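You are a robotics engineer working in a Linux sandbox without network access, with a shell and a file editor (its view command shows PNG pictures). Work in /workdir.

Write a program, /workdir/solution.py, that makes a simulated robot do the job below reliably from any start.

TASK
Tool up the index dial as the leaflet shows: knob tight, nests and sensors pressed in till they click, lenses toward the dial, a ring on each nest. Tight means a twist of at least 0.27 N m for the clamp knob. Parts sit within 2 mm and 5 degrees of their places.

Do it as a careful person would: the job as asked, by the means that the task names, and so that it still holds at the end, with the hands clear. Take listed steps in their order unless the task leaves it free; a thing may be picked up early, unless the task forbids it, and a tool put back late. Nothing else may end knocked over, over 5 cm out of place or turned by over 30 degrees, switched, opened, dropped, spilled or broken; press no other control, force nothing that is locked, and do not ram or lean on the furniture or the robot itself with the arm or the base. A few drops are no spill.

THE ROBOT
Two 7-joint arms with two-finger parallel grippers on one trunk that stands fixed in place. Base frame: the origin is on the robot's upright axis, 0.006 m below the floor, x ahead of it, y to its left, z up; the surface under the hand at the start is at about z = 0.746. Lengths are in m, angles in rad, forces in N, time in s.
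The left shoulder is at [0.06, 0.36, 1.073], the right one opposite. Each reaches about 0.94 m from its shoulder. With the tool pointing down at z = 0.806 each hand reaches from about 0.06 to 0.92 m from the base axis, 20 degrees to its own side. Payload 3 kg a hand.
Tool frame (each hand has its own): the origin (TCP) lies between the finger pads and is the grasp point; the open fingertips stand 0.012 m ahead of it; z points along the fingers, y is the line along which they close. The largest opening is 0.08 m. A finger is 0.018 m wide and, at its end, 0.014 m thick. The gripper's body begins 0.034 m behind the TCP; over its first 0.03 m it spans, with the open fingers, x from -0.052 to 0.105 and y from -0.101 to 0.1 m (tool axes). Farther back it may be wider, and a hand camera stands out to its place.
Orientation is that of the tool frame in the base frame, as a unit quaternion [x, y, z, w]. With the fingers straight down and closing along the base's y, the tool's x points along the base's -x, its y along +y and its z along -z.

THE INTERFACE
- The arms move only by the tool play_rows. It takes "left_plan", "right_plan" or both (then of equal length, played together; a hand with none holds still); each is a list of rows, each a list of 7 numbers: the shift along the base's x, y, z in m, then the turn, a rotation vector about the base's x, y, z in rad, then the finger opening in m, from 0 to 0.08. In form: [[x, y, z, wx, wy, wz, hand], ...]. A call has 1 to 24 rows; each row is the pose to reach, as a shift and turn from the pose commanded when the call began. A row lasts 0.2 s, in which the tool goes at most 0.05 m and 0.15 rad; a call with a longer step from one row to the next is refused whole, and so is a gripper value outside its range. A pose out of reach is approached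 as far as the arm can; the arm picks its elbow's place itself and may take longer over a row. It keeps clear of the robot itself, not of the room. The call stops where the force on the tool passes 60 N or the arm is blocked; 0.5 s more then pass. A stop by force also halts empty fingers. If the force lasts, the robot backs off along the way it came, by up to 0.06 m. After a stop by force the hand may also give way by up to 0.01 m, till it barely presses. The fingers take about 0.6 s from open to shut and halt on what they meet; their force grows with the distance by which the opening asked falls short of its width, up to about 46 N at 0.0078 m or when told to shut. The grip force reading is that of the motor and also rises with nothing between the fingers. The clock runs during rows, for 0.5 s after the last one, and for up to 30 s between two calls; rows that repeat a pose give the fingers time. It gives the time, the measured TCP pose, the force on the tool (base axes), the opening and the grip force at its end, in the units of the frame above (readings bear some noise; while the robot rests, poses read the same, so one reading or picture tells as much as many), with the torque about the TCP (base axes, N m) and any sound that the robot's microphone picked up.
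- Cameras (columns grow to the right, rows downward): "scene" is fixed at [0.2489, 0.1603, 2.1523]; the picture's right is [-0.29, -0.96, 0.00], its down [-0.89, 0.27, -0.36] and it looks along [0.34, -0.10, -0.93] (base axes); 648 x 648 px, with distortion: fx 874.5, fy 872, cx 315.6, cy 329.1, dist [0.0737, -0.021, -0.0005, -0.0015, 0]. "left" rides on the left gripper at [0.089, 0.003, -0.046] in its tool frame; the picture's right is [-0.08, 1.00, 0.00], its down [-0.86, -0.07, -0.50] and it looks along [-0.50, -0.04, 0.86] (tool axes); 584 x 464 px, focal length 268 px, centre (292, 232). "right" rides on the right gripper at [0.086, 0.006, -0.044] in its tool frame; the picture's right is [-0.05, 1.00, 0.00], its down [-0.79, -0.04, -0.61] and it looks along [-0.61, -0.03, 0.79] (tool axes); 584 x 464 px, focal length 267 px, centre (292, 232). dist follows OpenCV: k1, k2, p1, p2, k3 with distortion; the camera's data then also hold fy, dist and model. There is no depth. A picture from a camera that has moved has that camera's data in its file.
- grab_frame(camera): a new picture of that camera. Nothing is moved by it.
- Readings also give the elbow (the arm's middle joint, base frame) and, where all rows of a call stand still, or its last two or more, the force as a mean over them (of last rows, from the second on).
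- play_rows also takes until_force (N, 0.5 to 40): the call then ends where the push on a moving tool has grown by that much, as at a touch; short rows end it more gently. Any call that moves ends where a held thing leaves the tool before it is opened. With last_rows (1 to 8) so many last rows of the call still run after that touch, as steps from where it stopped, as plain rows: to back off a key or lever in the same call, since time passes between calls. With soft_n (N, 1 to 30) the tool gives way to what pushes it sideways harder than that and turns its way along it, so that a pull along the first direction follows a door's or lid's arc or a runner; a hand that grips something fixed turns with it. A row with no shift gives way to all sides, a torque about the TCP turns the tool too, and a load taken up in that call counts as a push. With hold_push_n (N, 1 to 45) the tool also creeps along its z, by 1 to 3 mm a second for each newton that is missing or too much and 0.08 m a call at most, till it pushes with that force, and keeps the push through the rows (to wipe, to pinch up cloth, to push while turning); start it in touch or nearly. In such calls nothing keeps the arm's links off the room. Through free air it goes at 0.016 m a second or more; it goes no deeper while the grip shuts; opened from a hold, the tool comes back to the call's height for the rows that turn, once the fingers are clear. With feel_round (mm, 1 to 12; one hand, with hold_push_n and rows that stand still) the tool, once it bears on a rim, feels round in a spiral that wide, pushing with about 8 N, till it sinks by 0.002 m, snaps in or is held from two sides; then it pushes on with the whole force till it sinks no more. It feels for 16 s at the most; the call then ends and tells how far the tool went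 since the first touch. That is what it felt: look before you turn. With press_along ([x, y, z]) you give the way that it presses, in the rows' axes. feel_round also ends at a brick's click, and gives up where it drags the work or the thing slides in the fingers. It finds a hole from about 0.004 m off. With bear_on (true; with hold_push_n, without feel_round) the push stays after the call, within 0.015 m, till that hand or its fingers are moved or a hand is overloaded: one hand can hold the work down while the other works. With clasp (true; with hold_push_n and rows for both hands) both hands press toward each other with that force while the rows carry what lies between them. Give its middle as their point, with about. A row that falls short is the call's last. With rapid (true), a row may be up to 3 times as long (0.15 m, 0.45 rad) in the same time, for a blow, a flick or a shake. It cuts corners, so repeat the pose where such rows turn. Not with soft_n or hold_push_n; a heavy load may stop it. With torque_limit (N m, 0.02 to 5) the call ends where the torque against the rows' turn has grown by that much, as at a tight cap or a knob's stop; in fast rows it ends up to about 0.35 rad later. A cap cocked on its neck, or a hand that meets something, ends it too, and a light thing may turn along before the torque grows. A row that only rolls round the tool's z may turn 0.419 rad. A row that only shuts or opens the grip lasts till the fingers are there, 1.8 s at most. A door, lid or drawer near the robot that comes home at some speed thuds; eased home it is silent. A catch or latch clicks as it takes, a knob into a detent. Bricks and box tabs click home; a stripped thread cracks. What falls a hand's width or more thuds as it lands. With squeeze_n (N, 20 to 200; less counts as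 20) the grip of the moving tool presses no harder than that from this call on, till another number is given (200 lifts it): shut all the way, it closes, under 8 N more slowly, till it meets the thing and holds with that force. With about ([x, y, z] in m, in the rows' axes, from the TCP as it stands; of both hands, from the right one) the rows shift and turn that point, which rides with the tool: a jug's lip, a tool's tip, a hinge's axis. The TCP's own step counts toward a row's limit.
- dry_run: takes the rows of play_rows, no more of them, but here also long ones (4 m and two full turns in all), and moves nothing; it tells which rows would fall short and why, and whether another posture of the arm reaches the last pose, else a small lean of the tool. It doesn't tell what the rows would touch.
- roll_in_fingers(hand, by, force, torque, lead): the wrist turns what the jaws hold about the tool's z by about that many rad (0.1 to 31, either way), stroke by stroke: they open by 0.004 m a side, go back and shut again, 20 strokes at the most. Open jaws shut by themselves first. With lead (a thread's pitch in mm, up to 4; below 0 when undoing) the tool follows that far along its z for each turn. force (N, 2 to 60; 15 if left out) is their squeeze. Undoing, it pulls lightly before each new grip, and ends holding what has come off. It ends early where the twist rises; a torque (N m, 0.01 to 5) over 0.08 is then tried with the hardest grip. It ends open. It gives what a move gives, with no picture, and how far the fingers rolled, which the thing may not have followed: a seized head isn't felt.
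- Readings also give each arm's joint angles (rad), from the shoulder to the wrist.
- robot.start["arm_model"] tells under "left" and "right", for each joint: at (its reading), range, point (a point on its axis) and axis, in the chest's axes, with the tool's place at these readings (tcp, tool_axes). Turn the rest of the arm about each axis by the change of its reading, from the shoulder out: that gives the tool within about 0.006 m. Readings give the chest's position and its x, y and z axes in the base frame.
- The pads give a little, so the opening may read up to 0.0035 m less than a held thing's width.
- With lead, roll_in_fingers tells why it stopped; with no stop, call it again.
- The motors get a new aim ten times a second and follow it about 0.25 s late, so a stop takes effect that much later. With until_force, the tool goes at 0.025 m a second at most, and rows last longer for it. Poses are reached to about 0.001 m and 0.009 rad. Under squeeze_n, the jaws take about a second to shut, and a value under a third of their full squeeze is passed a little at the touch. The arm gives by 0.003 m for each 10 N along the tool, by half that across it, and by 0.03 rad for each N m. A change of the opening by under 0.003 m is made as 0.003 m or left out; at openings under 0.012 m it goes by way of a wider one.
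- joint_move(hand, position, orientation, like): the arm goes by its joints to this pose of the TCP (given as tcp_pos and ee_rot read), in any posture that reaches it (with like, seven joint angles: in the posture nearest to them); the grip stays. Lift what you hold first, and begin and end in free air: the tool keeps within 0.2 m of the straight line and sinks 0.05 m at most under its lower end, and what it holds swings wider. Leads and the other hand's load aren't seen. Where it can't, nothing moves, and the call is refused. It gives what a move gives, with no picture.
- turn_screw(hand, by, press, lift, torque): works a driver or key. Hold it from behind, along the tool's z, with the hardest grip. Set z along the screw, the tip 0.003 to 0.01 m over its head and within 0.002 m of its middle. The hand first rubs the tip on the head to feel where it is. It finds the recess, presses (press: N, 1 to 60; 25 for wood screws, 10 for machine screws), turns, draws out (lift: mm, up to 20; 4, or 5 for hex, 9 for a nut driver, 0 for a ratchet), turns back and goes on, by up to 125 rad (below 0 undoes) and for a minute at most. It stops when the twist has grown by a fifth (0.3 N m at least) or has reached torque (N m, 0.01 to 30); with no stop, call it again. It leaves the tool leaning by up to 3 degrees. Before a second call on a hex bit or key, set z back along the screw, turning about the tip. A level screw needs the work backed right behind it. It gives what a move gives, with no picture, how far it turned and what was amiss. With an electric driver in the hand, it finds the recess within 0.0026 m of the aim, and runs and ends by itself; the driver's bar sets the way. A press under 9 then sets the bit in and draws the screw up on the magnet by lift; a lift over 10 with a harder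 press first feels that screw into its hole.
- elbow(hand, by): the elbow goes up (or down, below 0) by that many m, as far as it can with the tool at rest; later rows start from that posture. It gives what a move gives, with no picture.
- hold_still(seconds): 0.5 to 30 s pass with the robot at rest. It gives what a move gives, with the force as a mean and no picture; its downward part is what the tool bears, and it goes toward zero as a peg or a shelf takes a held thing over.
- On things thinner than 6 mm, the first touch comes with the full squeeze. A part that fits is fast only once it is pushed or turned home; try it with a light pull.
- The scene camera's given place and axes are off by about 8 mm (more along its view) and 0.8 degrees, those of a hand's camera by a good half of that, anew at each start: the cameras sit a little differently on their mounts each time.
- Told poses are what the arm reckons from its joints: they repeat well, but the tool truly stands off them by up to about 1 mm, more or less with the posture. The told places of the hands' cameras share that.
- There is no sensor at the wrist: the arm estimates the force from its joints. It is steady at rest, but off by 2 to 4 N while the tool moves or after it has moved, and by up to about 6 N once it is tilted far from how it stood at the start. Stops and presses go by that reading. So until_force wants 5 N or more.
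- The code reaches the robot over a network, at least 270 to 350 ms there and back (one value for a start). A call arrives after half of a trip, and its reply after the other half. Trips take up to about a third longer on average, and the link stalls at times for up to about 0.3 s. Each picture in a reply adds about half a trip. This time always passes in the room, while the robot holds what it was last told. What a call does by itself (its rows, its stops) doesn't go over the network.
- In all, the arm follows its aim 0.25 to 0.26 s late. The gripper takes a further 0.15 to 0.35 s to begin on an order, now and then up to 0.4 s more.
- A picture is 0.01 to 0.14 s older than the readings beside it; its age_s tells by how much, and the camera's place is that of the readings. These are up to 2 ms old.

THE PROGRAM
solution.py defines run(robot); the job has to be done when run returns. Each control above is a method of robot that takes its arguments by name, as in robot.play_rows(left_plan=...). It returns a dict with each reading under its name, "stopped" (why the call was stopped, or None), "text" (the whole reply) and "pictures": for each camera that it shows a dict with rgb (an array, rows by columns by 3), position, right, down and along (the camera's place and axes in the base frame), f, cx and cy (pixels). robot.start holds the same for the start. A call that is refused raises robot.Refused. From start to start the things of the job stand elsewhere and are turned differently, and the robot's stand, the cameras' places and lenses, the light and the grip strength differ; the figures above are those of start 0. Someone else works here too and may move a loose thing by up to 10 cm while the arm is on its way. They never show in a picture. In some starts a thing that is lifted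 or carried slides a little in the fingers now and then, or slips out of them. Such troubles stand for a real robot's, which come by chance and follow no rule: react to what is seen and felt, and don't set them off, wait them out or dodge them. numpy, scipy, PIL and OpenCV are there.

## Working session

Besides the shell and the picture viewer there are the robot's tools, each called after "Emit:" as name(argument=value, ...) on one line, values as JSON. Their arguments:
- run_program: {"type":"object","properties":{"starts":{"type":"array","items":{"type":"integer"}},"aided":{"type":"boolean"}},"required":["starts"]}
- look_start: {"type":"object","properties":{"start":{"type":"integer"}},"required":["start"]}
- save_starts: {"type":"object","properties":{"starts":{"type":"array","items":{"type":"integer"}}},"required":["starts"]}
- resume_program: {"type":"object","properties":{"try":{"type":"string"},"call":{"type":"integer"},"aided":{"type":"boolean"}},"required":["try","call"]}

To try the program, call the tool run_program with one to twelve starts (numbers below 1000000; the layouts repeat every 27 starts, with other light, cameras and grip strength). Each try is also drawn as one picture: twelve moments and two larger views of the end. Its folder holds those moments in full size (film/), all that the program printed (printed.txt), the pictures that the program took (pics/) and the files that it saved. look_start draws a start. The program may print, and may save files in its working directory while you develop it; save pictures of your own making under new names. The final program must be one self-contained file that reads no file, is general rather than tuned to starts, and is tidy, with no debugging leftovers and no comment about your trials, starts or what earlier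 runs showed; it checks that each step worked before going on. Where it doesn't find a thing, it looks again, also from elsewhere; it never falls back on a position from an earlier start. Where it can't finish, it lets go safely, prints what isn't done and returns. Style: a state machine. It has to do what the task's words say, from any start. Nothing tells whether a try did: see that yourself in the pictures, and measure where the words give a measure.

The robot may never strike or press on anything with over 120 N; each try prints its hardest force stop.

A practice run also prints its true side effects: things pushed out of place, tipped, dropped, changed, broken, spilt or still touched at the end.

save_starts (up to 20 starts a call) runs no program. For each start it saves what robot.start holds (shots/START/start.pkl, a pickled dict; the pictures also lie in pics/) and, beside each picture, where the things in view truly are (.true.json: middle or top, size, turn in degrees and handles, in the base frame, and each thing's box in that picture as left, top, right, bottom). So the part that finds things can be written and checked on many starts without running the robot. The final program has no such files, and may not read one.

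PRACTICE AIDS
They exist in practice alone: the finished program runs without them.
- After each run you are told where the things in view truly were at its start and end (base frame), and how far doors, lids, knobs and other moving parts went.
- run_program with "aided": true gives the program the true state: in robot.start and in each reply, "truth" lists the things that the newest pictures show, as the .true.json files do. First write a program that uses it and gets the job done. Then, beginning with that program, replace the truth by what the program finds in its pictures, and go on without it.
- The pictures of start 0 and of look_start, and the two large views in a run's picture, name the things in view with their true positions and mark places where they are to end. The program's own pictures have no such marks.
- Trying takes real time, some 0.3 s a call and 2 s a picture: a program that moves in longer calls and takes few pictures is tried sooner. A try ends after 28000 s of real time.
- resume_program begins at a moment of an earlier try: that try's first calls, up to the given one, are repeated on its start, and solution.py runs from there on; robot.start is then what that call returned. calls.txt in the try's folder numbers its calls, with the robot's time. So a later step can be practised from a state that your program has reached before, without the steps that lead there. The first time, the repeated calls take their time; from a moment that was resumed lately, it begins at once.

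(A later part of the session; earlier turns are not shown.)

Emit:
run_program(starts=[81,82,83,85,87,91,93,94,95,96,97,105], aided=true)

```text
start 81: the program ran to its end; ended at 468 s after 157 calls; force stops 0; side effects: none; picture: runs/018_start81/film.png
truly, at the start (base frame, m): dial plate middle [0.808, 0.198, 0.759], turned -4.0 degrees; pull dowel middle [0.536, 0.34, 0.765], turned 19.0 degrees; pull dowel middle [0.806, 0.373, 0.765], turned -74.0 degrees; thick washer middle [0.535, 0.214, 0.75], turned 172.0 degrees; sample ring middle [0.743, -0.137, 0.765], turned -110.0 degrees; sample ring middle [0.802, -0.143, 0.765], turned -9.0 degrees; sample ring middle [0.737, -0.195, 0.765], turned 175.0 degrees; sample ring middle [0.797, -0.201, 0.765], turned -82.0 degrees; sample ring middle [0.732, -0.253, 0.765], turned -100.0 degrees; sample ring middle [0.792, -0.258, 0.765], turned -27.0 degrees; ring sensor middle [0.695, -0.09, 0.754], turned 64.0 degrees; ring sensor middle [0.846, -0.068, 0.756], turned 55.0 degrees; clamp knob middle [0.571, 0.398, 0.76], turned -9.0 degrees; ring nest middle [0.588, -0.362, 0.763], turned -170.0 degrees; ring nest middle [0.882, -0.195, 0.763], turned 142.0 degrees; ring nest middle [0.561, -0.014, 0.763], turned -48.0 degrees
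truly, at the end (base frame, m): dial plate middle [0.808, 0.198, 0.759], turned -4.0 degrees; pull dowel middle [0.536, 0.34, 0.765], turned 19.0 degrees; pull dowel middle [0.806, 0.373, 0.765], turned -74.0 degrees; thick washer middle [0.535, 0.214, 0.75], turned 172.0 degrees; sample ring middle [0.743, -0.137, 0.765], turned -110.0 degrees; sample ring middle [0.802, -0.143, 0.765], turned -9.0 degrees; sample ring middle [0.737, -0.195, 0.765], turned 175.0 degrees; sample ring middle [0.797, -0.201, 0.765], turned -82.0 degrees; sample ring middle [0.732, -0.253, 0.765], turned -100.0 degrees; sample ring middle [0.792, -0.258, 0.765], turned -27.0 degrees; ring sensor middle [0.695, -0.09, 0.754], turned 64.0 degrees; ring sensor middle [0.708, -0.449, 0.754], turned -54.0 degrees; clamp knob middle [0.571, 0.398, 0.76], turned -9.0 degrees; ring nest middle [0.588, -0.362, 0.763], turned -170.0 degrees; ring nest middle [0.882, -0.195, 0.763], turned 142.0 degrees; ring nest middle [0.561, -0.014, 0.763], turned -48.0 degrees
Trouble in "drag": there is no way to move the sensor
Trouble in "look_at_load": a pose is out of the reach of the left arm
Trouble in "look_at_load": a pose is out of the reach of the left arm
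Trouble in "look_at_load": a pose is out of the reach of the left arm
Trouble in "look_at_load": a pose is out of the reach of the left arm
Trouble in "look_at_load": a pose is out of the reach of the left arm
Trouble in "look_at_load": a pose is out of the reach of the left arm
Trouble in "look_at_load": a pose is out of the reach of the left arm
Trouble in "look_at_load": a pose is out of the reach of the left arm
Trouble in "look_at_load": a pose is out of the reach of the left arm
Not fitted: 1 x dial plate, 2 x dowel, 1 x washer, 1 x knob, 2 x sensor, 6 x nest, 6 x ring

start 82: the program did not end by itself; ended at 106 s after 44 calls; force stops 0; side effects: none; picture: runs/018_start82/film.png
truly, at the start (base frame, m): dial plate middle [0.759, 0.204, 0.752], turned 177.0 degrees; pull dowel middle [0.502, 0.025, 0.758], turned -87.0 degrees; pull dowel middle [0.512, -0.045, 0.758], turned 86.0 degrees; thick washer middle [0.622, 0.169, 0.744], turned 113.0 degrees; sample ring middle [0.714, -0.175, 0.759], turned -47.0 degrees; sample ring middle [0.774, -0.179, 0.759], turned -151.0 degrees; sample ring middle [0.711, -0.233, 0.759], turned -48.0 degrees; sample ring middle [0.771, -0.236, 0.759], turned -9.0 degrees; sample ring middle [0.707, -0.291, 0.759], turned 107.0 degrees; sample ring middle [0.767, -0.294, 0.759], turned -93.0 degrees; ring sensor middle [0.567, -0.043, 0.751], turned 81.0 degrees; ring sensor middle [0.488, 0.298, 0.747], turned -140.0 degrees; clamp knob middle [0.76, 0.353, 0.754], turned 129.0 degrees; ring nest middle [0.558, 0.005, 0.756], turned 73.0 degrees; ring nest middle [0.876, -0.039, 0.756], turned 113.0 degrees; ring nest middle [0.788, -0.374, 0.756], turned 116.0 degrees
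truly, at the end (base frame, m): dial plate middle [0.759, 0.204, 0.752], turned 177.0 degrees; pull dowel middle [0.502, 0.025, 0.758], turned -87.0 degrees; pull dowel middle [0.512, -0.045, 0.758], turned 86.0 degrees; thick washer middle [0.622, 0.169, 0.744], turned 113.0 degrees; sample ring middle [0.714, -0.175, 0.759], turned -47.0 degrees; sample ring middle [0.774, -0.179, 0.759], turned -151.0 degrees; sample ring middle [0.711, -0.233, 0.759], turned -48.0 degrees; sample ring middle [0.771, -0.236, 0.759], turned -9.0 degrees; sample ring middle [0.707, -0.291, 0.759], turned 107.0 degrees; sample ring middle [0.767, -0.294, 0.759], turned -93.0 degrees; ring sensor middle [0.567, -0.043, 0.751], turned 81.0 degrees; ring sensor middle [0.488, 0.298, 0.747], turned -140.0 degrees; clamp knob middle [0.76, 0.353, 0.754], turned 129.0 degrees; ring nest middle [0.558, 0.005, 0.756], turned 73.0 degrees; ring nest middle [0.876, -0.039, 0.756], turned 113.0 degrees; ring nest middle [0.788, -0.374, 0.756], turned 116.0 degrees

start 83: the program ran to its end; ended at 1536 s after 670 calls; force stops 0; side effects: none; picture: runs/018_start83/film.png
truly, at the start (base frame, m): dial plate middle [0.754, 0.044, 0.748], turned -104.0 degrees; pull dowel middle [0.893, 0.202, 0.754], turned 121.0 degrees; pull dowel middle [0.666, 0.202, 0.754], turned 166.0 degrees; thick washer middle [0.586, 0.316, 0.739], turned 34.0 degrees; sample ring middle [0.695, -0.316, 0.754], turned 154.0 degrees; sample ring middle [0.746, -0.285, 0.754], turned -16.0 degrees; sample ring middle [0.725, -0.365, 0.754], turned -50.0 degrees; sample ring middle [0.776, -0.334, 0.754], turned 109.0 degrees; sample ring middle [0.755, -0.415, 0.754], turned -59.0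 degrees; sample ring middle [0.806, -0.384, 0.754], turned -138.0 degrees; ring sensor middle [0.553, -0.211, 0.743], turned 95.0 degrees; ring sensor middle [0.815, 0.252, 0.743], turned -127.0 degrees; clamp knob middle [0.513, 0.072, 0.749], turned -99.0 degrees; ring nest middle [0.674, -0.237, 0.753], turned -96.0 degrees; ring nest middle [0.822, -0.215, 0.752], turned 71.0 degrees; ring nest middle [0.549, -0.068, 0.752], turned 141.0 degrees
truly, at the end (base frame, m): dial plate middle [0.655, -0.13, 0.812], turned -96.0 degrees; pull dowel middle [0.695, -0.134, 0.808], turned 116.0 degrees; pull dowel middle [0.615, -0.126, 0.808], turned -158.0 degrees; thick washer middle [0.655, -0.13, 0.829], turned 15.0 degrees; sample ring middle [0.589, -0.159, 0.827], turned 131.0 degrees; sample ring middle [0.648, -0.202, 0.827], turned -43.0 degrees; sample ring middle [0.721, -0.101, 0.827], turned -59.0 degrees; sample ring middle [0.713, -0.173, 0.827], turned 139.0 degrees; sample ring middle [0.596, -0.088, 0.827], turned -10.0 degrees; sample ring middle [0.663, -0.058, 0.827], turned -134.0 degrees; ring sensor middle [0.776, -0.105, 0.815], turned -96.0 degrees; ring sensor middle [0.769, -0.18, 0.815], turned -96.0 degrees; clamp knob middle [0.654, -0.131, 0.848], turned -155.0 degrees; ring nest middle [0.648, -0.202, 0.817], turned -168.0 degrees; ring nest middle [0.597, -0.088, 0.817], turned 1.0 degrees; ring nest middle [0.713, -0.172, 0.817], turned 142.0 degrees
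Trouble in "pick": the washer is not where it was
The index dial is tooled up.

start 85: the program ran to its end; ended at 1456 s after 597 calls; force stops 0; side effects: none; picture: runs/018_start85/film.png
truly, at the start (base frame, m): dial plate middle [0.642, 0.25, 0.745], turned -4.0 degrees; pull dowel middle [0.51, 0.353, 0.751], turned 52.0 degrees; pull dowel middle [0.44, 0.06, 0.751], turned 80.0 degrees; thick washer middle [0.607, 0.549, 0.737], turned 84.0 degrees; sample ring middle [0.612, -0.101, 0.752], turned -75.0 degrees; sample ring middle [0.67, -0.086, 0.752], turned -75.0 degrees; sample ring middle [0.626, -0.157, 0.752], turned -103.0 degrees; sample ring middle [0.684, -0.142, 0.752], turned -145.0 degrees; sample ring middle [0.641, -0.213, 0.752], turned 115.0 degrees; sample ring middle [0.699, -0.198, 0.752], turned 80.0 degrees; ring sensor middle [0.52, 0.502, 0.74], turned -170.0 degrees; ring sensor middle [0.427, 0.215, 0.74], turned 52.0 degrees; clamp knob middle [0.644, 0.416, 0.747], turned -24.0 degrees; ring nest middle [0.506, 0.209, 0.75], turned -29.0 degrees; ring nest middle [0.433, -0.017, 0.75], turned -106.0 degrees; ring nest middle [0.659, -0.288, 0.75], turned 113.0 degrees
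truly, at the end (base frame, m): dial plate middle [0.559, 0.077, 0.809], turned -91.0 degrees; pull dowel middle [0.599, 0.076, 0.805], turned 37.0 degrees; pull dowel middle [0.519, 0.078, 0.805], turned 67.0 degrees; thick washer middle [0.56, 0.077, 0.827], turned 53.0 degrees; sample ring middle [0.56, 0.149, 0.825], turned -50.0 degrees; sample ring middle [0.622, 0.111, 0.825], turned -89.0 degrees; sample ring middle [0.497, 0.114, 0.825], turned -46.0 degrees; sample ring middle [0.495, 0.042, 0.825], turned -147.0 degrees; sample ring middle [0.558, 0.004, 0.825], turned 134.0 degrees; sample ring middle [0.621, 0.039, 0.825], turned -20.0 degrees; ring sensor middle [0.678, 0.112, 0.812], turned -91.0 degrees; ring sensor middle [0.676, 0.036, 0.812], turned -91.0 degrees; clamp knob middle [0.559, 0.076, 0.846], turned -114.0 degrees; ring nest middle [0.622, 0.111, 0.814], turned 3.0 degrees; ring nest middle [0.557, 0.005, 0.814], turned -45.0 degrees; ring nest middle [0.498, 0.114, 0.814], turned 168.0 degrees
Trouble in "pick": the sensor is not where it was
The index dial is tooled up.

start 87: the program ran to its end; ended at 1457 s after 623 calls; force stops 1, the hardest at 60 N; side effects: none; picture: runs/018_start87/film.png
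truly, at the start (base frame, m): dial plate middle [0.724, 0.186, 0.743], turned -99.0 degrees; pull dowel middle [0.763, 0.297, 0.749], turned 18.0 degrees; pull dowel middle [0.653, 0.05, 0.749], turned 143.0 degrees; thick washer middle [0.584, 0.366, 0.735], turned 157.0 degrees; sample ring middle [0.706, -0.175, 0.75], turned -9.0 degrees; sample ring middle [0.76, -0.149, 0.75], turned -78.0 degrees; sample ring middle [0.73, -0.227, 0.75], turned 40.0 degrees; sample ring middle [0.785, -0.202, 0.75], turned 104.0 degrees; sample ring middle [0.755, -0.28, 0.75], turned -65.0 degrees; sample ring middle [0.809, -0.254, 0.75], turned -65.0 degrees; ring sensor middle [0.667, 0.367, 0.738], turned 116.0 degrees; ring sensor middle [0.47, 0.181, 0.738], turned 57.0 degrees; clamp knob middle [0.515, 0.422, 0.745], turned -42.0 degrees; ring nest middle [0.499, 0.023, 0.747], turned 175.0 degrees; ring nest middle [0.457, -0.271, 0.747], turned 91.0 degrees; ring nest middle [0.509, -0.138, 0.747], turned 83.0 degrees
truly, at the end (base frame, m): dial plate middle [0.621, -0.034, 0.807], turned -93.0 degrees; pull dowel middle [0.661, -0.036, 0.803], turned 44.0 degrees; pull dowel middle [0.581, -0.032, 0.803], turned -141.0 degrees; thick washer middle [0.62, -0.034, 0.825], turned 148.0 degrees; sample ring middle [0.556, -0.068, 0.823], turned -41.0 degrees; sample ring middle [0.617, -0.106, 0.823], turned -151.0 degrees; sample ring middle [0.681, -0.073, 0.823], turned 89.0 degrees; sample ring middle [0.685, -0.001, 0.823], turned 100.0 degrees; sample ring middle [0.624, 0.038, 0.823], turned -30.0 degrees; sample ring middle [0.56, 0.004, 0.823], turned -5.0 degrees; ring sensor middle [0.737, -0.079, 0.81], turned -93.0 degrees; ring sensor middle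 [0.741, -0.003, 0.81], turned -93.0 degrees; clamp knob middle [0.62, -0.036, 0.844], turned -105.0 degrees; ring nest middle [0.624, 0.038, 0.812], turned 135.0 degrees; ring nest middle [0.618, -0.106, 0.812], turned -155.0 degrees; ring nest middle [0.56, 0.004, 0.812], turned -15.0 degrees
The index dial is tooled up.

start 91: the program did not end by itself; ended at 90 s after 41 calls; force stops 0; side effects: none; picture: runs/018_start91/film.png
truly, at the start (base frame, m): dial plate middle [0.778, -0.001, 0.751], turned -112.0 degrees; pull dowel middle [0.64, -0.025, 0.757], turned 87.0 degrees; pull dowel middle [0.557, -0.1, 0.757], turned -5.0 degrees; thick washer middle [0.719, 0.279, 0.742], turned 135.0 degrees; sample ring middle [0.744, -0.341, 0.757], turned 70.0 degrees; sample ring middle [0.801, -0.359, 0.757], turned -108.0 degrees; sample ring middle [0.726, -0.396, 0.757], turned -134.0 degrees; sample ring middle [0.783, -0.414, 0.757], turned 41.0 degrees; sample ring middle [0.708, -0.451, 0.757], turned 118.0 degrees; sample ring middle [0.765, -0.47, 0.757], turned -167.0 degrees; ring sensor middle [0.53, -0.233, 0.746], turned -127.0 degrees; ring sensor middle [0.736, 0.169, 0.746], turned 25.0 degrees; clamp knob middle [0.861, 0.186, 0.752], turned 174.0 degrees; ring nest middle [0.673, -0.537, 0.755], turned 150.0 degrees; ring nest middle [0.5, -0.541, 0.755], turned 51.0 degrees; ring nest middle [0.49, -0.437, 0.755], turned -82.0 degrees
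truly, at the end (base frame, m): dial plate middle [0.778, -0.001, 0.751], turned -112.0 degrees; pull dowel middle [0.64, -0.025, 0.757], turned 87.0 degrees; pull dowel middle [0.557, -0.1, 0.757], turned -5.0 degrees; thick washer middle [0.719, 0.279, 0.742], turned 135.0 degrees; sample ring middle [0.744, -0.341, 0.757], turned 70.0 degrees; sample ring middle [0.801, -0.359, 0.757], turned -108.0 degrees; sample ring middle [0.726, -0.396, 0.757], turned -134.0 degrees; sample ring middle [0.783, -0.414, 0.757], turned 41.0 degrees; sample ring middle [0.708, -0.451, 0.757], turned 118.0 degrees; sample ring middle [0.765, -0.47, 0.757], turned -167.0 degrees; ring sensor middle [0.53, -0.233, 0.746], turned -127.0 degrees; ring sensor middle [0.736, 0.169, 0.746], turned 25.0 degrees; clamp knob middle [0.861, 0.186, 0.752], turned 174.0 degrees; ring nest middle [0.673, -0.537, 0.755], turned 150.0 degrees; ring nest middle [0.5, -0.541, 0.755], turned 51.0 degrees; ring nest middle [0.49, -0.437, 0.755], turned -82.0 degrees

start 93: the program ran to its end; ended at 1712 s after 716 calls; force stops 1, the hardest at 60 N; side effects: none; picture: runs/018_start93/film.png
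truly, at the start (base frame, m): dial plate middle [0.507, 0.546, 0.76], turned -60.0 degrees; pull dowel middle [0.48, 0.695, 0.766], turned 76.0 degrees; pull dowel middle [0.415, 0.728, 0.766], turned 46.0 degrees; thick washer middle [0.34, 0.605, 0.751], turned -39.0 degrees; sample ring middle [0.736, 0.273, 0.766], turned 17.0 degrees; sample ring middle [0.778, 0.316, 0.766], turned 170.0 degrees; sample ring middle [0.777, 0.232, 0.766], turned -41.0 degrees; sample ring middle [0.819, 0.275, 0.766], turned -167.0 degrees; sample ring middle [0.818, 0.192, 0.766], turned -125.0 degrees; sample ring middle [0.86, 0.234, 0.766], turned 58.0 degrees; ring sensor middle [0.586, 0.157, 0.759], turned 139.0 degrees; clamp knob middle [0.437, 0.329, 0.761], turned -153.0 degrees; ring nest middle [0.502, 0.306, 0.764], turned -146.0 degrees; ring nest middle [0.838, 0.034, 0.764], turned -83.0 degrees; ring nest middle [0.785, -0.021, 0.764], turned 161.0 degrees; ring nest middle [0.652, 0.033, 0.764], turned 121.0 degrees
truly, at the end (base frame, m): dial plate middle [0.607, 0.36, 0.824], turned -52.0 degrees; pull dowel middle [0.638, 0.385, 0.82], turned 110.0 degrees; pull dowel middle [0.415, 0.728, 0.766], turned 46.0 degrees; thick washer middle [0.34, 0.605, 0.751], turned -39.0 degrees; sample ring middle [0.736, 0.273, 0.766], turned 17.0 degrees; sample ring middle [0.778, 0.316, 0.766], turned 170.0 degrees; sample ring middle [0.777, 0.232, 0.766], turned -41.0 degrees; sample ring middle [0.819, 0.275, 0.766], turned -167.0 degrees; sample ring middle [0.818, 0.192, 0.766], turned -125.0 degrees; sample ring middle [0.86, 0.234, 0.766], turned 58.0 degrees; ring sensor middle [0.586, 0.157, 0.759], turned 139.0 degrees; ring sensor middle [0.304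, 0.703, 0.755], turned -44.0 degrees; clamp knob middle [0.437, 0.329, 0.761], turned -153.0 degrees; ring nest middle [0.725, 0.015, 0.764], turned -121.0 degrees; ring nest middle [0.838, 0.034, 0.764], turned -83.0 degrees; ring nest middle [0.785, -0.021, 0.764], turned 161.0 degrees
Trouble in "choose": no dowel was found
Trouble in "survey": there is no clear way for the right arm
Trouble in "choose": no dowel was found
Trouble in "survey": there is no clear way for the right arm
Trouble in "survey": there is no clear way for the right arm
Trouble in "choose": no dowel was found
Trouble in "survey": there is no clear way for the right arm
Trouble in "choose": no dowel was found
Trouble in "drag": there is no way to move the dowel
Trouble in "survey": there is no clear way for the right arm
Not fitted: 1 x dowel, 1 x washer, 1 x knob, 2 x sensor, 6 x nest, 6 x ring

start 94: the program ran to its end; ended at 1583 s after 692 calls; force stops 0; side effects: none; picture: runs/018_start94/film.png
truly, at the start (base frame, m): dial plate middle [0.675, 0.279, 0.754], turned -161.0 degrees; pull dowel middle [0.51, 0.343, 0.76], turned -19.0 degrees; pull dowel middle [0.407, -0.074, 0.76], turned 1.0 degrees; thick washer middle [0.423, 0.108, 0.745], turned -123.0 degrees; sample ring middle [0.636, -0.127, 0.76], turned -69.0 degrees; sample ring middle [0.692, -0.105, 0.76], turned -91.0 degrees; sample ring middle [0.657, -0.181, 0.76], turned -125.0 degrees; sample ring middle [0.713, -0.159, 0.76], turned -156.0 degrees; sample ring middle [0.678, -0.235, 0.76], turned -69.0 degrees; sample ring middle [0.734, -0.213, 0.76], turned -100.0 degrees; ring sensor middle [0.471, -0.075, 0.749], turned 8.0 degrees; ring sensor middle [0.523, -0.083, 0.753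], turned 53.0 degrees; clamp knob middle [0.824, 0.348, 0.755], turned -46.0 degrees; ring nest middle [0.42, -0.142, 0.758], turned 3.0 degrees; ring nest middle [0.525, -0.372, 0.758], turned 65.0 degrees; ring nest middle [0.695, -0.373, 0.758], turned 39.0 degrees
truly, at the end (base frame, m): dial plate middle [0.573, 0.033, 0.818], turned 92.0 degrees; pull dowel middle [0.533, 0.031, 0.814], turned -18.0 degrees; pull dowel middle [0.613, 0.035, 0.814], turned -68.0 degrees; thick washer middle [0.573, 0.032, 0.835], turned -66.0 degrees; sample ring middle [0.571, 0.105, 0.833], turned -60.0 degrees; sample ring middle [0.634, 0.071, 0.833], turned -177.0 degrees; sample ring middle [0.51, 0.066, 0.833], turned -64.0 degrees; sample ring middle [0.512, -0.006, 0.833], turned -150.0 degrees; sample ring middle [0.576, -0.039, 0.833], turned -55.0 degrees; sample ring middle [0.637, 0.0, 0.833], turned -36.0 degrees; ring sensor middle [0.69, 0.076, 0.821], turned -87.0 degrees; ring sensor middle [0.693, 0.0, 0.821], turned -87.0 degrees; clamp knob middle [0.573, 0.032, 0.854], turned -120.0 degrees; ring nest middle [0.635, 0.071, 0.822], turned 159.0 degrees; ring nest middle [0.576, -0.039, 0.822], turned 13.0 degrees; ring nest middle [0.51, 0.067, 0.822], turned 109.0 degrees
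Trouble in "pick": the sensor is not where it was
Trouble in "insert": the dowel did not go in
Trouble in "pick": the right arm was stopped in row 2 (right hand): the held thing left the tool; the commanded pose is now the measured one
The index dial is tooled up.

start 95: the program ran to its end; ended at 1661 s after 679 calls; force stops 0; side effects: none; picture: runs/018_start95/film.png
truly, at the start (base frame, m): dial plate middle [0.605, 0.256, 0.757], turned 54.0 degrees; pull dowel middle [0.578, 0.446, 0.763], turned -36.0 degrees; pull dowel middle [0.662, 0.421, 0.763], turned 61.0 degrees; thick washer middle [0.808, 0.404, 0.749], turned -122.0 degrees; sample ring middle [0.582, -0.167, 0.764], turned 112.0 degrees; sample ring middle [0.641, -0.175, 0.764], turned -163.0 degrees; sample ring middle [0.574, -0.225, 0.764], turned -98.0 degrees; sample ring middle [0.633, -0.232, 0.764], turned -120.0 degrees; sample ring middle [0.566, -0.282, 0.764], turned -171.0 degrees; sample ring middle [0.626, -0.29, 0.764], turned -37.0 degrees; ring sensor middle [0.39, 0.097, 0.752], turned 99.0 degrees; ring sensor middle [0.392, -0.073, 0.752], turned -120.0 degrees; clamp knob middle [0.505, 0.441, 0.759], turned -159.0 degrees; ring nest middle [0.364, -0.183, 0.762], turned -169.0 degrees; ring nest middle [0.727, 0.039, 0.762], turned 67.0 degrees; ring nest middle [0.417, 0.035, 0.762], turned -173.0 degrees
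truly, at the end (base frame, m): dial plate middle [0.538, 0.045, 0.821], turned 87.0 degrees; pull dowel middle [0.498, 0.047, 0.817], turned -15.0 degrees; pull dowel middle [0.577, 0.043, 0.817], turned 82.0 degrees; thick washer middle [0.538, 0.044, 0.839], turned 160.0 degrees; sample ring middle [0.473, 0.012, 0.837], turned 49.0 degrees; sample ring middle [0.534, -0.027, 0.837], turned -136.0 degrees; sample ring middle [0.598, 0.006, 0.837], turned -100.0 degrees; sample ring middle [0.602, 0.077, 0.837], turned -109.0 degrees; sample ring middle [0.541, 0.117, 0.837], turned -130.0 degrees; sample ring middle [0.478, 0.084, 0.837], turned 32.0 degrees; ring sensor middle [0.658, 0.076, 0.824], turned -93.0 degrees; ring sensor middle [0.654, 0.0, 0.824], turned -93.0 degrees; clamp knob middle [0.539, 0.045, 0.858], turned 5.0 degrees; ring nest middle [0.473, 0.012, 0.826], turned -116.0 degrees; ring nest middle [0.602, 0.077, 0.826], turned -136.0 degrees; ring nest middle [0.477, 0.084, 0.826], turned 160.0 degrees
Trouble in "pick": the left arm was stopped in row 6 (left hand): the held thing left the tool; the commanded pose is now the measured one
Trouble in "insert": the nest left the right hand
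Trouble in "insert": the right arm was stopped in row 16 (right hand): the held thing left the tool; the commanded pose is now the measured one
The index dial is tooled up.

start 96: the program ran to its end; ended at 1474 s after 624 calls; force stops 0; side effects: none; picture: runs/018_start96/film.png
truly, at the start (base frame, m): dial plate middle [0.621, 0.251, 0.749], turned -7.0 degrees; pull dowel middle [0.44, 0.063, 0.755], turned 102.0 degrees; pull dowel middle [0.425, 0.325, 0.755], turned -93.0 degrees; thick washer middle [0.418, 0.414, 0.74], turned -27.0 degrees; sample ring middle [0.593, -0.147, 0.755], turned -23.0 degrees; sample ring middle [0.649, -0.125, 0.755], turned 122.0 degrees; sample ring middle [0.614, -0.201, 0.755], turned -11.0 degrees; sample ring middle [0.67, -0.179, 0.755], turned 38.0 degrees; sample ring middle [0.635, -0.255, 0.755], turned -166.0 degrees; sample ring middle [0.691, -0.233, 0.755], turned -69.0 degrees; ring sensor middle [0.458, -0.124, 0.744], turned -2.0 degrees; ring sensor middle [0.389, 0.106, 0.744], turned -144.0 degrees; clamp knob middle [0.681, 0.438, 0.75], turned 145.0 degrees; ring nest middle [0.764, -0.161, 0.753], turned 120.0 degrees; ring nest middle [0.463, -0.38, 0.753], turned -166.0 degrees; ring nest middle [0.411, 0.001, 0.753], turned -141.0 degrees
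truly, at the end (base frame, m): dial plate middle [0.545, -0.01, 0.813], turned -85.0 degrees; pull dowel middle [0.585, -0.006, 0.809], turned 167.0 degrees; pull dowel middle [0.505, -0.014, 0.809], turned -180.0 degrees; thick washer middle [0.545, -0.01, 0.83], turned -154.0 degrees; sample ring middle [0.604, 0.031, 0.828], turned 85.0 degrees; sample ring middle [0.538, 0.062, 0.828], turned 131.0 degrees; sample ring middle [0.48, 0.02, 0.828], turned 55.0 degrees; sample ring middle [0.487, -0.051, 0.828], turned 36.0 degrees; sample ring middle [0.552, -0.081, 0.828], turned -139.0 degrees; sample ring middle [0.61, -0.04, 0.828], turned -6.0 degrees; ring sensor middle [0.666, -0.037, 0.816], turned -85.0 degrees; ring sensor middle [0.659, 0.039, 0.816], turned -85.0 degrees; clamp knob middle [0.546, -0.008, 0.849], turned 65.0 degrees; ring nest middle [0.604, 0.032, 0.818], turned 131.0 degrees; ring nest middle [0.486, -0.051, 0.818], turned 142.0 degrees; ring nest middle [0.611, -0.04, 0.818], turned 167.0 degrees
The index dial is tooled up.

start 97: the program ran to its end; ended at 1904 s after 849 calls; force stops 0; side effects: none; picture: runs/018_start97/film.png
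truly, at the start (base frame, m): dial plate middle [0.789, 0.123, 0.757], turned 164.0 degrees; pull dowel middle [0.583, 0.275, 0.763], turned 99.0 degrees; pull dowel middle [0.51, -0.048, 0.763], turned -97.0 degrees; thick washer middle [0.621, 0.052, 0.749], turned -16.0 degrees; sample ring middle [0.726, -0.245, 0.764], turned -81.0 degrees; sample ring middle [0.786, -0.249, 0.764], turned -45.0 degrees; sample ring middle [0.722, -0.303, 0.764], turned 148.0 degrees; sample ring middle [0.782, -0.307, 0.764], turned 68.0 degrees; sample ring middle [0.718, -0.36, 0.764], turned 97.0 degrees; sample ring middle [0.777, -0.365, 0.764], turned -108.0 degrees; ring sensor middle [0.505, 0.081, 0.752], turned 135.0 degrees; ring sensor middle [0.588, -0.273, 0.766], turned -32.0 degrees; clamp knob middle [0.663, 0.275, 0.759], turned -152.0 degrees; ring nest middle [0.535, -0.115, 0.762], turned 146.0 degrees; ring nest middle [0.547, -0.486, 0.762], turned -171.0 degrees; ring nest middle [0.504, -0.399, 0.762], turned 95.0 degrees
truly, at the end (base frame, m): dial plate middle [0.67, -0.106, 0.821], turned 90.0 degrees; pull dowel middle [0.63, -0.106, 0.817], turned 136.0 degrees; pull dowel middle [0.71, -0.106, 0.817], turned -93.0 degrees; thick washer middle [0.669, -0.106, 0.839], turned -122.0 degrees; sample ring middle [0.731, -0.069, 0.837], turned -141.0 degrees; sample ring middle [0.669, -0.034, 0.837], turned -57.0 degrees; sample ring middle [0.607, -0.07, 0.837], turned -147.0 degrees; sample ring middle [0.607, -0.142, 0.837], turned 74.0 degrees; sample ring middle [0.67, -0.178, 0.837], turned 113.0 degrees; sample ring middle [0.732, -0.142, 0.837], turned -31.0 degrees; ring sensor middle [0.788, -0.067, 0.824], turned -90.0 degrees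; ring sensor middle [0.788, -0.143, 0.824], turned -90.0 degrees; clamp knob middle [0.669, -0.105, 0.858], turned 141.0 degrees; ring nest middle [0.732, -0.142, 0.826], turned -125.0 degrees; ring nest middle [0.669, -0.034, 0.826], turned -142.0 degrees; ring nest middle [0.67, -0.178, 0.826], turned 55.0 degrees
Trouble in "pick": the washer is not where it was
Trouble in "press": the sensor did not go home
Trouble in "press": the sensor did not go home
Trouble in "press": the sensor did not go home
Trouble in "press": the sensor did not go home
The index dial is tooled up.

start 105: the program ran to its end; ended at 1484 s after 662 calls; force stops 0; side effects: none; picture: runs/018_start105/film.png
truly, at the start (base frame, m): dial plate middle [0.575, 0.196, 0.752], turned -119.0 degrees; pull dowel middle [0.47, 0.369, 0.758], turned -151.0 degrees; pull dowel middle [0.312, -0.094, 0.758], turned 34.0 degrees; thick washer middle [0.544, 0.442, 0.743], turned -113.0 degrees; sample ring middle [0.492, -0.229, 0.758], turned 94.0 degrees; sample ring middle [0.552, -0.237, 0.758], turned -145.0 degrees; sample ring middle [0.484, -0.287, 0.758], turned 77.0 degrees; sample ring middle [0.544, -0.294, 0.758], turned 178.0 degrees; sample ring middle [0.477, -0.344, 0.758], turned -98.0 degrees; sample ring middle [0.536, -0.352, 0.758], turned -150.0 degrees; ring sensor middle [0.471, 0.034, 0.757], turned 86.0 degrees; ring sensor middle [0.637, 0.004, 0.747], turned -143.0 degrees; clamp knob middle [0.402, 0.369, 0.753], turned -92.0 degrees; ring nest middle [0.27, -0.224, 0.756], turned -88.0 degrees; ring nest middle [0.508, -0.168, 0.756], turned 8.0 degrees; ring nest middle [0.322, -0.395, 0.756], turned -49.0 degrees
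truly, at the end (base frame, m): dial plate middle [0.449, -0.034, 0.816], turned -96.0 degrees; pull dowel middle [0.409, -0.03, 0.812], turned -165.0 degrees; pull dowel middle [0.488, -0.038, 0.812], turned 160.0 degrees; thick washer middle [0.449, -0.033, 0.833], turned -142.0 degrees; sample ring middle [0.383, -0.063, 0.831], turned 14.0 degrees; sample ring middle [0.441, -0.105, 0.831], turned -147.0 degrees; sample ring middle [0.507, -0.076, 0.831], turned 138.0 degrees; sample ring middle [0.515, -0.004, 0.831], turned -144.0 degrees; sample ring middle [0.456, 0.038, 0.831], turned -51.0 degrees; sample ring middle [0.391, 0.009, 0.831], turned -74.0 degrees; ring sensor middle [0.562, -0.084, 0.819], turned -96.0 degrees; ring sensor middle [0.57, -0.008, 0.819], turned -96.0 degrees; clamp knob middle [0.447, -0.034, 0.852], turned -178.0 degrees; ring nest middle [0.391, 0.009, 0.821], turned 23.0 degrees; ring nest middle [0.507, -0.076, 0.821], turned 53.0 degrees; ring nest middle [0.456, 0.038, 0.821], turned -32.0 degrees
The index dial is tooled up.
```

```bash
cd /workdir; for s in 82 91; do ls runs/018_start$s; cat runs/018_start$s/printed.txt; tail -3 runs/018_start$s/calls.txt | cut -c1-200; cat runs/018_start$s/log.txt | cut -c1-200; done; free -m; grep -h "^\[.*end cpu" runs/018_*/log.txt
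```

```text
calls.txt
film
film.png
log.txt
pics
printed.txt
solution.py
42 100.3 s elbow
43 105.1 s play_rows
44 105.5 s grab_frame
[0 0s] == survey  cpu 0
[15 28s]    elbow right [-0.3 -1.  -0.5  2.7 -0.4  1.4 -0.6] [-0.8 -0.8 -0.2  2.7 -0.1  1.3 -0.9]
[18 35s]    elbow right [-0.6  0.3  0.9  1.9  0.2  1.1  1.5] [-0.1  0.2  0.4  1.9  0.3  1.1  1.4]
[21 40s]    elbow right [ 0.   0.5  0.4  1.4 -0.2  1.4  0.4] [ 0.   0.5  0.4  1.4 -0.2  1.4  0.4]
[24 44s]    elbow right [ 0.1 -0.2  0.5  2.3  0.3  1.3  0.4] [ 0.1 -0.2  0.5  2.3  0.3  1.3  0.4]
[27 48s]    elbow right [ 0.1 -0.4  0.4  2.5  0.3  0.7 -0.3] [ 0.1 -0.4  0.4  2.5  0.3  0.7 -0.3]
[39 92s]    elbow right [ 0.2  1.   0.6  0.9 -0.5  1.3 -2.9] [ 0.2  1.   0.5  0.9 -0.4  1.3 -2.9]
[42 100s]    elbow left [-0.5 -0.9 -0.4  2.7 -0.3  1.3 -0.7] [-0.8 -0.8 -0.2  2.7 -0.1  1.3 -0.9]
calls.txt
film
film.png
log.txt
pics
printed.txt
solution.py
39 85.5 s elbow
40 89.7 s play_rows
41 90.0 s grab_frame
[0 0s] == survey  cpu 1
[15 27s]    elbow right [-0.5 -0.9 -0.4  2.7 -0.3  1.3 -0.7] [-0.8 -0.8 -0.2  2.7 -0.1  1.3 -0.9]
[18 33s]    elbow right [-0.6  0.1  0.6  2.   0.3  1.2  1.2] [-0.6  0.1  0.6  2.   0.3  1.2  1.2]
[21 38s]    elbow right [-0.5  0.4  0.7  1.6 -0.3  1.3  0.4] [-0.3  0.4  0.5  1.6 -0.2  1.3  0.3]
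[24 43s]    elbow right [-0.3 -0.4  0.5  2.5  0.2  1.4  0.1] [ 0.  -0.4  0.2  2.5  0.1  1.3  0.2]
[35 76s]    elbow right [ 0.8  0.4 -0.4  2.  -0.2  0.6  1.4] [ 0.8  0.4 -0.4  2.  -0.2  0.6  1.3]
[39 86s]    elbow right [-0.1  0.8  0.4  1.4 -0.3  1.1 -2.7] [ 0.   0.8  0.3  1.4 -0.2  1.1 -2.7]
               total        used        free      shared  buff/cache   available
Mem:            3984         352        3442          13         419        3631
Swap:              0           0           0
[662 1484s] end cpu 150
[157 468s] end cpu 250
[670 1536s] end cpu 115
[597 1455s] end cpu 165
[623 1457s] end cpu 152
[716 1712s] end cpu 331
[692 1583s] end cpu 214
[679 1660s] end cpu 193
[624 1474s] end cpu 184
[849 1904s] end cpu 136
```

```bash
cd /workdir && (dmesg 2>/dev/null | grep -i -E "oom|killed" | tail -5); cat src/p5_bench.py
```

```text
# ---------------------------------------------------------------------------
# What stands where on the table
# ---------------------------------------------------------------------------

CELL = 3 * MM
CELLS = np.stack(np.broadcast_arrays(*np.ogrid[0.05:1.15:CELL, -0.9:0.9:CELL], 0), axis=-1)
TABLE_HEIGHTS = np.arange(0.72, 0.77, 0.004)
SHELF_HEIGHTS = np.array([0, 11, 24, 48, 70, 92]) * MM
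BELIEVED, SURE = 0.25, 0.36


class Trouble(Exception):
    """A step didn't work."""


def from_above(view, image, height):
    """An image laid on the level plane at a height, and where that plane is seen."""
    plane = np.c_[Y * CELL, X * CELL, CELLS[0, 0] + Z * height - view.eye]
    lens = np.array([[view.focal, 0, view.centre[0]], [0, view.focal, view.centre[1]], Z])
    laid, seen = (cv2.warpPerspective(source, lens @ view.pose[:3, :3].T @ plane,
                                      CELLS.shape[1::-1], flags=cv2.WARP_INVERSE_MAP | 1)
                  for source in (image, view.clear))
    ahead = CELLS @ view.pose[:3, 2] + view.depth(Z * height) > 0.03
    return laid, cv2.erode(np.uint8(ahead & (seen > 0.99)), None) > 0


def edge_map(views, height):
    """The edges that the views agree on at a height, as complex numbers of twice their angle."""
    return edges_at_level(tuple(views), 2 * round(height / 2, 3))


@functools.lru_cache(30)
def edges_at_level(views, height):
    total, count = 0, 2
    for view in views:
        image, seen = from_above(view, view.smooth, height)
        slope = cv2.Sobel(image, cv2.CV_32F, 0, 1) + 1j * cv2.Sobel(image, cv2.CV_32F, 1, 0)
        edges = (slope ** 2).sum(2)
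        total, count = total + seen * edges / (abs(edges) + 80 ** 2), count + seen
    return np.complex64(total / count)


def votes(grid, points, weights):
    """For each cell, the weighted sum of the grid's values at these offsets from it."""
    offsets = np.round(points[:, :2] / CELL).astype(int)
    border = abs(offsets).max()
    padded, (rows, columns) = np.pad(grid, border), grid.shape
    return sum(padded[i:i + rows, j:j + columns] * weight
               for (i, j), weight in zip(offsets + border, weights.astype(grid.dtype))).real


def footprints(things):
    """1 in the cells that lie under these things, 0 elsewhere."""
    grid = np.zeros(CELLS.shape[:2], np.float32)
    for thing in things:
        cells = np.int32(np.round((thing.points - CELLS[0, 0])[:, 1::-1] / CELL))
        cv2.fillConvexPoly(grid, cv2.convexHull(cells.copy()), 1)
    return grid


def best_views(views, point, others, count):
    """The nearest views that show a place."""
    cloud = point + np.r_[np.eye(3), -np.eye(3)[:2]] * 0.01
    shares = [view.shows(cloud, others).mean() / norm(view.eye - point) for view in views]
    return [views[i] for i in np.argsort(shares)[::-1][:count] if shares[i] > 0]


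def colour_match(thing, views, others, shifts=np.zeros((1, 3))):
    """For each shift of a thing: how right its faces' shades are, and how they end at its outline."""
    faces, weights, outlines = [], [], []
    for view in views:
        points, shades, facing = thing.shape.skin_seen(carry(inv(thing.pose), view.eye))
        points = carry(thing.pose, points)
        faces.append(view.shade_at(points + shifts[:, None], shades))
        weights.append(facing * view.shows(points, others))
        points, _, across, shades = view.edges_of(thing, others)
        points, across, shades = (values[shades != METAL] for values in (points, across, shades))
        inside, outside = (view.shade_at(points + across * step + shifts[:, None], shades)
                           for step in (-2.5 * MM, 2.5 * MM))
        outlines.append(inside - outside)
    faces, weights, outlines = np.hstack(faces), np.hstack(weights), np.hstack(outlines)
    return faces @ weights / (weights.sum() + 1), outlines.sum(1) / (outlines.shape[1] + 5)


def tell_twins_apart(thing, views, others):
    """Turns a part the way round in which its details, such as pins and lens, agree best."""
    def agreement(pose):
        total, weights = np.full(7, 2.0), np.full(7, 4.0)
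        for view in views:
            points, shades, facing = thing.shape.skin_seen(carry(inv(pose), view.eye))
            points = carry(pose, points)
            weight = facing * view.shows(points, others) * (0.2 / view.depth(thing.middle)) ** 2
            total += np.bincount(shades, weight * view.shade_at(points, shades), 7)
            weights += np.bincount(shades, weight, 7)
        return (total / weights).sum()

    if thing.kind.twins:
        thing.pose = max([thing.pose, *(thing.pose @ thing.kind.twins)], key=agreement)


def stands_alone(part, others):
    """Whether a part isn't just another one of its shade, seen twice."""
    return all(norm(part.middle - other.middle) > 0.012
               for other in others if other.kind.shade == part.kind.shade)


def settle(part):
    """Takes a part that is nearly level for level, and turns a round one's y axis level."""
    pose = part.pose
    if part.kind.either_way_up and pose[2, 2] < 0:
        pose = pose @ pose_of(2 * part.shape.middle[2] * Z, X * np.pi)
    if part.kind.is_round:
        pose = pose @ turn_by(Z, bearing(pose[2]))
    upward = max([*pose[:3, :3].T, *-pose[:3, :3].T], key=lambda axis: axis[2])
    if upward[2] > np.cos(5 * DEG):
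        pose = pose_of(part.middle, swing(upward, Z)) @ shifted(pose, -part.middle)
    part.pose = pose


class Bench:
    """The table and the things that are known to be on it."""

    def __init__(self, cameras, views):
        self.things, self.doubts = [], []
        rim = np.array([heading(angle * DEG) for angle in range(0, 360, 6)])
        turns = (rim[:, 0] - 1j * rim[:, 1]) ** 2
        self.height = max(TABLE_HEIGHTS,
                          key=lambda z: votes(edge_map(views, z + 8 * MM), rim * 0.095, turns).max())
        for camera in cameras:
            self.balance_colours(camera, [view for view in views if view.camera is camera])
        self.bare = self.share_of(TABLE, views, self.height + 4 * MM, enough=1)
        patches, _ = cv2.findContours(cv2.erode(np.uint8(self.bare > 0.55), None, iterations=2),
                                      cv2.RETR_EXTERNAL, cv2.CHAIN_APPROX_SIMPLE)
        outline = cv2.convexHull(max(patches, key=cv2.contourArea))
        top = cv2.fillConvexPoly(np.zeros(self.bare.shape, np.uint8), outline, 1)
        self.inland = cv2.distanceTransform(top, cv2.DIST_L2, 3) * CELL

    def balance_colours(self, camera, views):
        """Takes the pads for grey and the table's brightness for the unit."""
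        pads = np.array([(9, y, z) for y in (-46, -44, 44, 46) for z in range(-3, 8)]) * MM
        grey = np.mean([sample(view.smooth, view.project(carry(view.tool, pads)))
                        for view in views], axis=(0, 1)) + 3
        laid = [from_above(view, view.smooth, self.height) for view in views]
        colours = np.log((np.concatenate([image[seen][::7] for image, seen in laid]) + 3) / grey)
        table = np.median(colours[colours[:, 2] - colours[:, 0] > 0.18], axis=0)
        camera.gain, camera.table_blue = 1 / grey / np.exp(table.mean()), table[2] - table[0]

    @staticmethod
    def share_of(shade, views, height, enough=3):
        """For each cell that enough views show, the share in which it has a shade at a height."""
        laid = [from_above(view, view.shades[shade], height) for view in views]
        count = sum(seen for _, seen in laid)
        return np.float32(sum(image * seen for image, seen in laid) / (count + 0.3) * (count >= enough))

    def others(self, *but):
        return [thing for thing in self.things if thing not in but]

    def is_inland(self, point):
        cell = np.clip((point - CELLS[0, 0])[:2] / CELL, 0, np.array(self.inland.shape) - 1)
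        return self.inland[tuple(cell.astype(int))] > 0.05

    def find_large(self, kind, views):
        """The likeliest place of a large thing, and the belief in it."""
        covered = (1 - self.bare) * (self.inland > 0) * (1 - footprints(self.things))
        guesses = []
        for attitude in kind.lies:
            pose = shifted(attitude, Z * (self.height - carry(attitude, kind.shape.points)[:, 2].min()))
            points = carry(pose, kind.shape.edges[:, 0])
            faces = kind.shape.edges[:, 1:] @ attitude[:3, :3].T
            along = unit(np.cross(faces[:, 0], faces[:, 1]))
            rims = np.flatnonzero((abs(along[:, 2]) < 0.1) & (faces[..., 2].max(1) > 0.4)
                                  & (points[:, 2] < self.height + 0.066))
            rims = rims[::len(rims) // 60]
            score = votes(covered, points[::len(points) // 25] * 0.8, np.full(25, 0.02))
            for height in np.unique(points[rims, 2].round(4)):
                rim = rims[points[rims, 2].round(4) == height]
                turns = (along[rim, 1] + 1j * along[rim, 0]) ** 2 / len(rims)
                score += votes(edge_map(views, height), points[rim], turns)
            guesses.append((score.max(), shifted(pose, CELLS.reshape(-1, 3)[score.argmax()])))
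        poses = [pose for _, pose in sorted(guesses, key=lambda guess: -guess[0])[:6]]
        poses += [shifted(thing.pose, Z * FLANGE * MM) @ spin for thing in self.things
                  if thing.kind is INDEXER and kind is PLATE for spin in spins(10, 180)]
        found = []
        for pose in poses:
            thing = Thing(kind, pose)
            near = best_views(views, thing.middle, self.things, 8)
            found.append((fit_pose(thing, near, self.things, (9, 9, 3, 0, 0, 5), (7, 4, 2, 1.5)),
                          thing))
        return max(found, key=lambda pair: pair[0])

    def gaps(self, points, others):
        """How near each point lies to the table or the other things; below 0 inside them."""
        return np.min([points[:, 2] - self.height] + [
            thing.distance(points) for thing in others
            if norm(thing.middle - points[0]) < thing.shape.radius + 0.06], axis=0)

    def spots(self, kind, views):
        """Places where the views agree on a patch of a part's shade and size, the best first."""
        telling = kind.telling
        radius = norm(telling[:, :2], axis=1).max()
        wider = cv2.getStructuringElement(cv2.MORPH_ELLIPSE, (int(3 * radius / CELL) | 1,) * 2)
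        alike = [thing for thing in self.things if kind.shade in thing.shape.skin_shades]
        unknown = 1 - 0.6 * cv2.dilate(footprints(alike), None, iterations=2)
        peaks = []
        for shelf in self.height + SHELF_HEIGHTS:
            for height in (7 * MM, telling[:, 2].mean()):
                share = self.share_of(kind.shade, views, shelf + height)
                patch = cv2.GaussianBlur(share, (0, 0), 0.5 * radius / CELL)
                if kind is RING:
                    patch = votes(share, telling[::5], np.full(len(telling), 5 / len(telling)))
                patch = cv2.morphologyEx(patch, cv2.MORPH_TOPHAT, wider) * unknown
                tops = (patch == cv2.dilate(patch, None)) & (patch > 0.08) & (self.inland > 0)
                peaks += [(value, cell + Z * shelf, height)
                          for value, cell in zip(patch[tops], CELLS[tops])]
        spots = []
        for _, foot, height in sorted(peaks, key=lambda peak: -peak[0]):
            spot = foot + Z * height
            if (all(norm(spot - other) > 0.02 for other in spots)
                    and self.gaps(foot[None], self.things) < 0.015
                    and self.gaps(spot[None], self.things) > 0
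                    and all(norm(spot - thing.middle) > 0.02 for thing in self.things
                            if thing.kind.shade != METAL)):
                spots.append(spot)
                yield spot

    def belief(self, thing, views, others, freedom=(5, 5, 5, 12, 12, 12)):
        """Fits a part to the views and tells how well it then agrees with them (0 to 1)."""
        edges = fit_pose(thing, views, others, freedom)
        least_glare = sorted(views, key=lambda view: -colour_match(thing, [view], others)[0][0])
        faces, outline = colour_match(thing, least_glare[:max(3, len(views) - 2)], others)
        sunk = np.mean(self.gaps(carry(thing.pose, thing.kind.telling), others) < -2 * MM)
        resting = ramp(self.gaps(thing.points, others).min(), 12 * MM, 3 * MM) * ramp(sunk, 0.3, 0.08)
        return edges * np.sqrt(faces[0] * max(outline[0], 0)) * resting * stands_alone(thing, others)

    def locate(self, kind, spot, views, others):
        """The likeliest pose of a small part near a spot, and the belief in it."""
        others = [t for t in others if norm(t.middle - spot) < t.shape.radius + 0.12]
        views = best_views(views, spot, others, 7)
        if len(views) < 3:
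            return 0, None
        shifts = np.array(list(itertools.product(np.arange(-8, 9, 4) * MM, repeat=3)))
        guesses = []
        for attitude in kind.lies:
            thing = Thing(kind, shifted(attitude, spot - carry(attitude, kind.telling.mean(0))))
            thing.pose[2, 3] += max(0, self.height + 8 * MM - thing.points[:, 2].min())
            scores = sum(colour_match(thing, views[:4], others, shifts))
            thing.pose = shifted(thing.pose, shifts[scores.argmax()])
            guesses.append((scores.max(), thing))
        guesses[1:] = sorted(guesses[1:], key=lambda guess: -guess[0])[:len(guesses) // 8]
        belief, thing = max([(self.belief(thing, views, others), thing) for _, thing in guesses],
                            key=lambda pair: pair[0])
        if belief > BELIEVED / 2:
            tell_twins_apart(thing, views, others)
            belief = self.belief(thing, views, others)
            settle(thing)
        return belief, thing

    def missing(self, kind):
        return STOCK[kind] - sum(thing.kind is kind for thing in self.things)

    def is_complete(self):
        """Whether all parts of the job are known."""
        return not any(self.missing(kind) for kind in STOCK if kind.holds)

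    def find_small(self, kind, views):
        """Adds the missing parts of a kind that the views show, the surest first."""
        unsure = []
        for spot in itertools.islice(self.spots(kind, views), 18 + 4 * self.missing(kind)):
            belief, thing = self.locate(kind, spot, views, self.things)
            if belief > SURE:
                self.things.append(thing)
            elif thing:
                unsure.append((belief, thing))
            if not self.missing(kind):
                return
        for belief, thing in sorted(unsure, key=lambda pair: -pair[0])[:2 * self.missing(kind)]:
            if self.missing(kind) and stands_alone(thing, self.things):
                (self.things if belief > BELIEVED else self.doubts).append(thing)

    def still_there(self, thing, views):
        """Fits a thing anew to the views that show its place, and tells whether it is there."""
        others, seen = self.others(thing), thing.at(thing.pose)
        views = best_views(views, thing.middle, others, 7)
        if len(views) < 3:
            return True
        if thing.kind.shade == METAL:
            belief = fit_pose(seen, views, others, (3, 3, 1, 0, 0, 2))
        else:
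            belief = self.belief(seen, views, others, (2, 2, 2, 4, 4, 4))
            settle(seen)
        thing.pose = seen.pose
        return belief > 0.7 * BELIEVED

    def take_stock(self, views, kinds, fixed=()):
        """Forgets the things that the views no longer show, and looks for those that are missing.

        The doubts are then the best guesses for the parts that are still missing.
        """
        self.doubts = []
        self.things = [thing for thing in self.things
                       if thing in fixed or self.still_there(thing, views)]
        for kind in filter(self.missing, kinds):
            if kind.shade != METAL:
                self.find_small(kind, views)
            else:
                belief, thing = self.find_large(kind, views)
                self.things += [thing] if belief > BELIEVED else []
            self.height = next((thing.pose[2, 3] for thing in self.things if thing.kind is INDEXER),
                               self.height)
```

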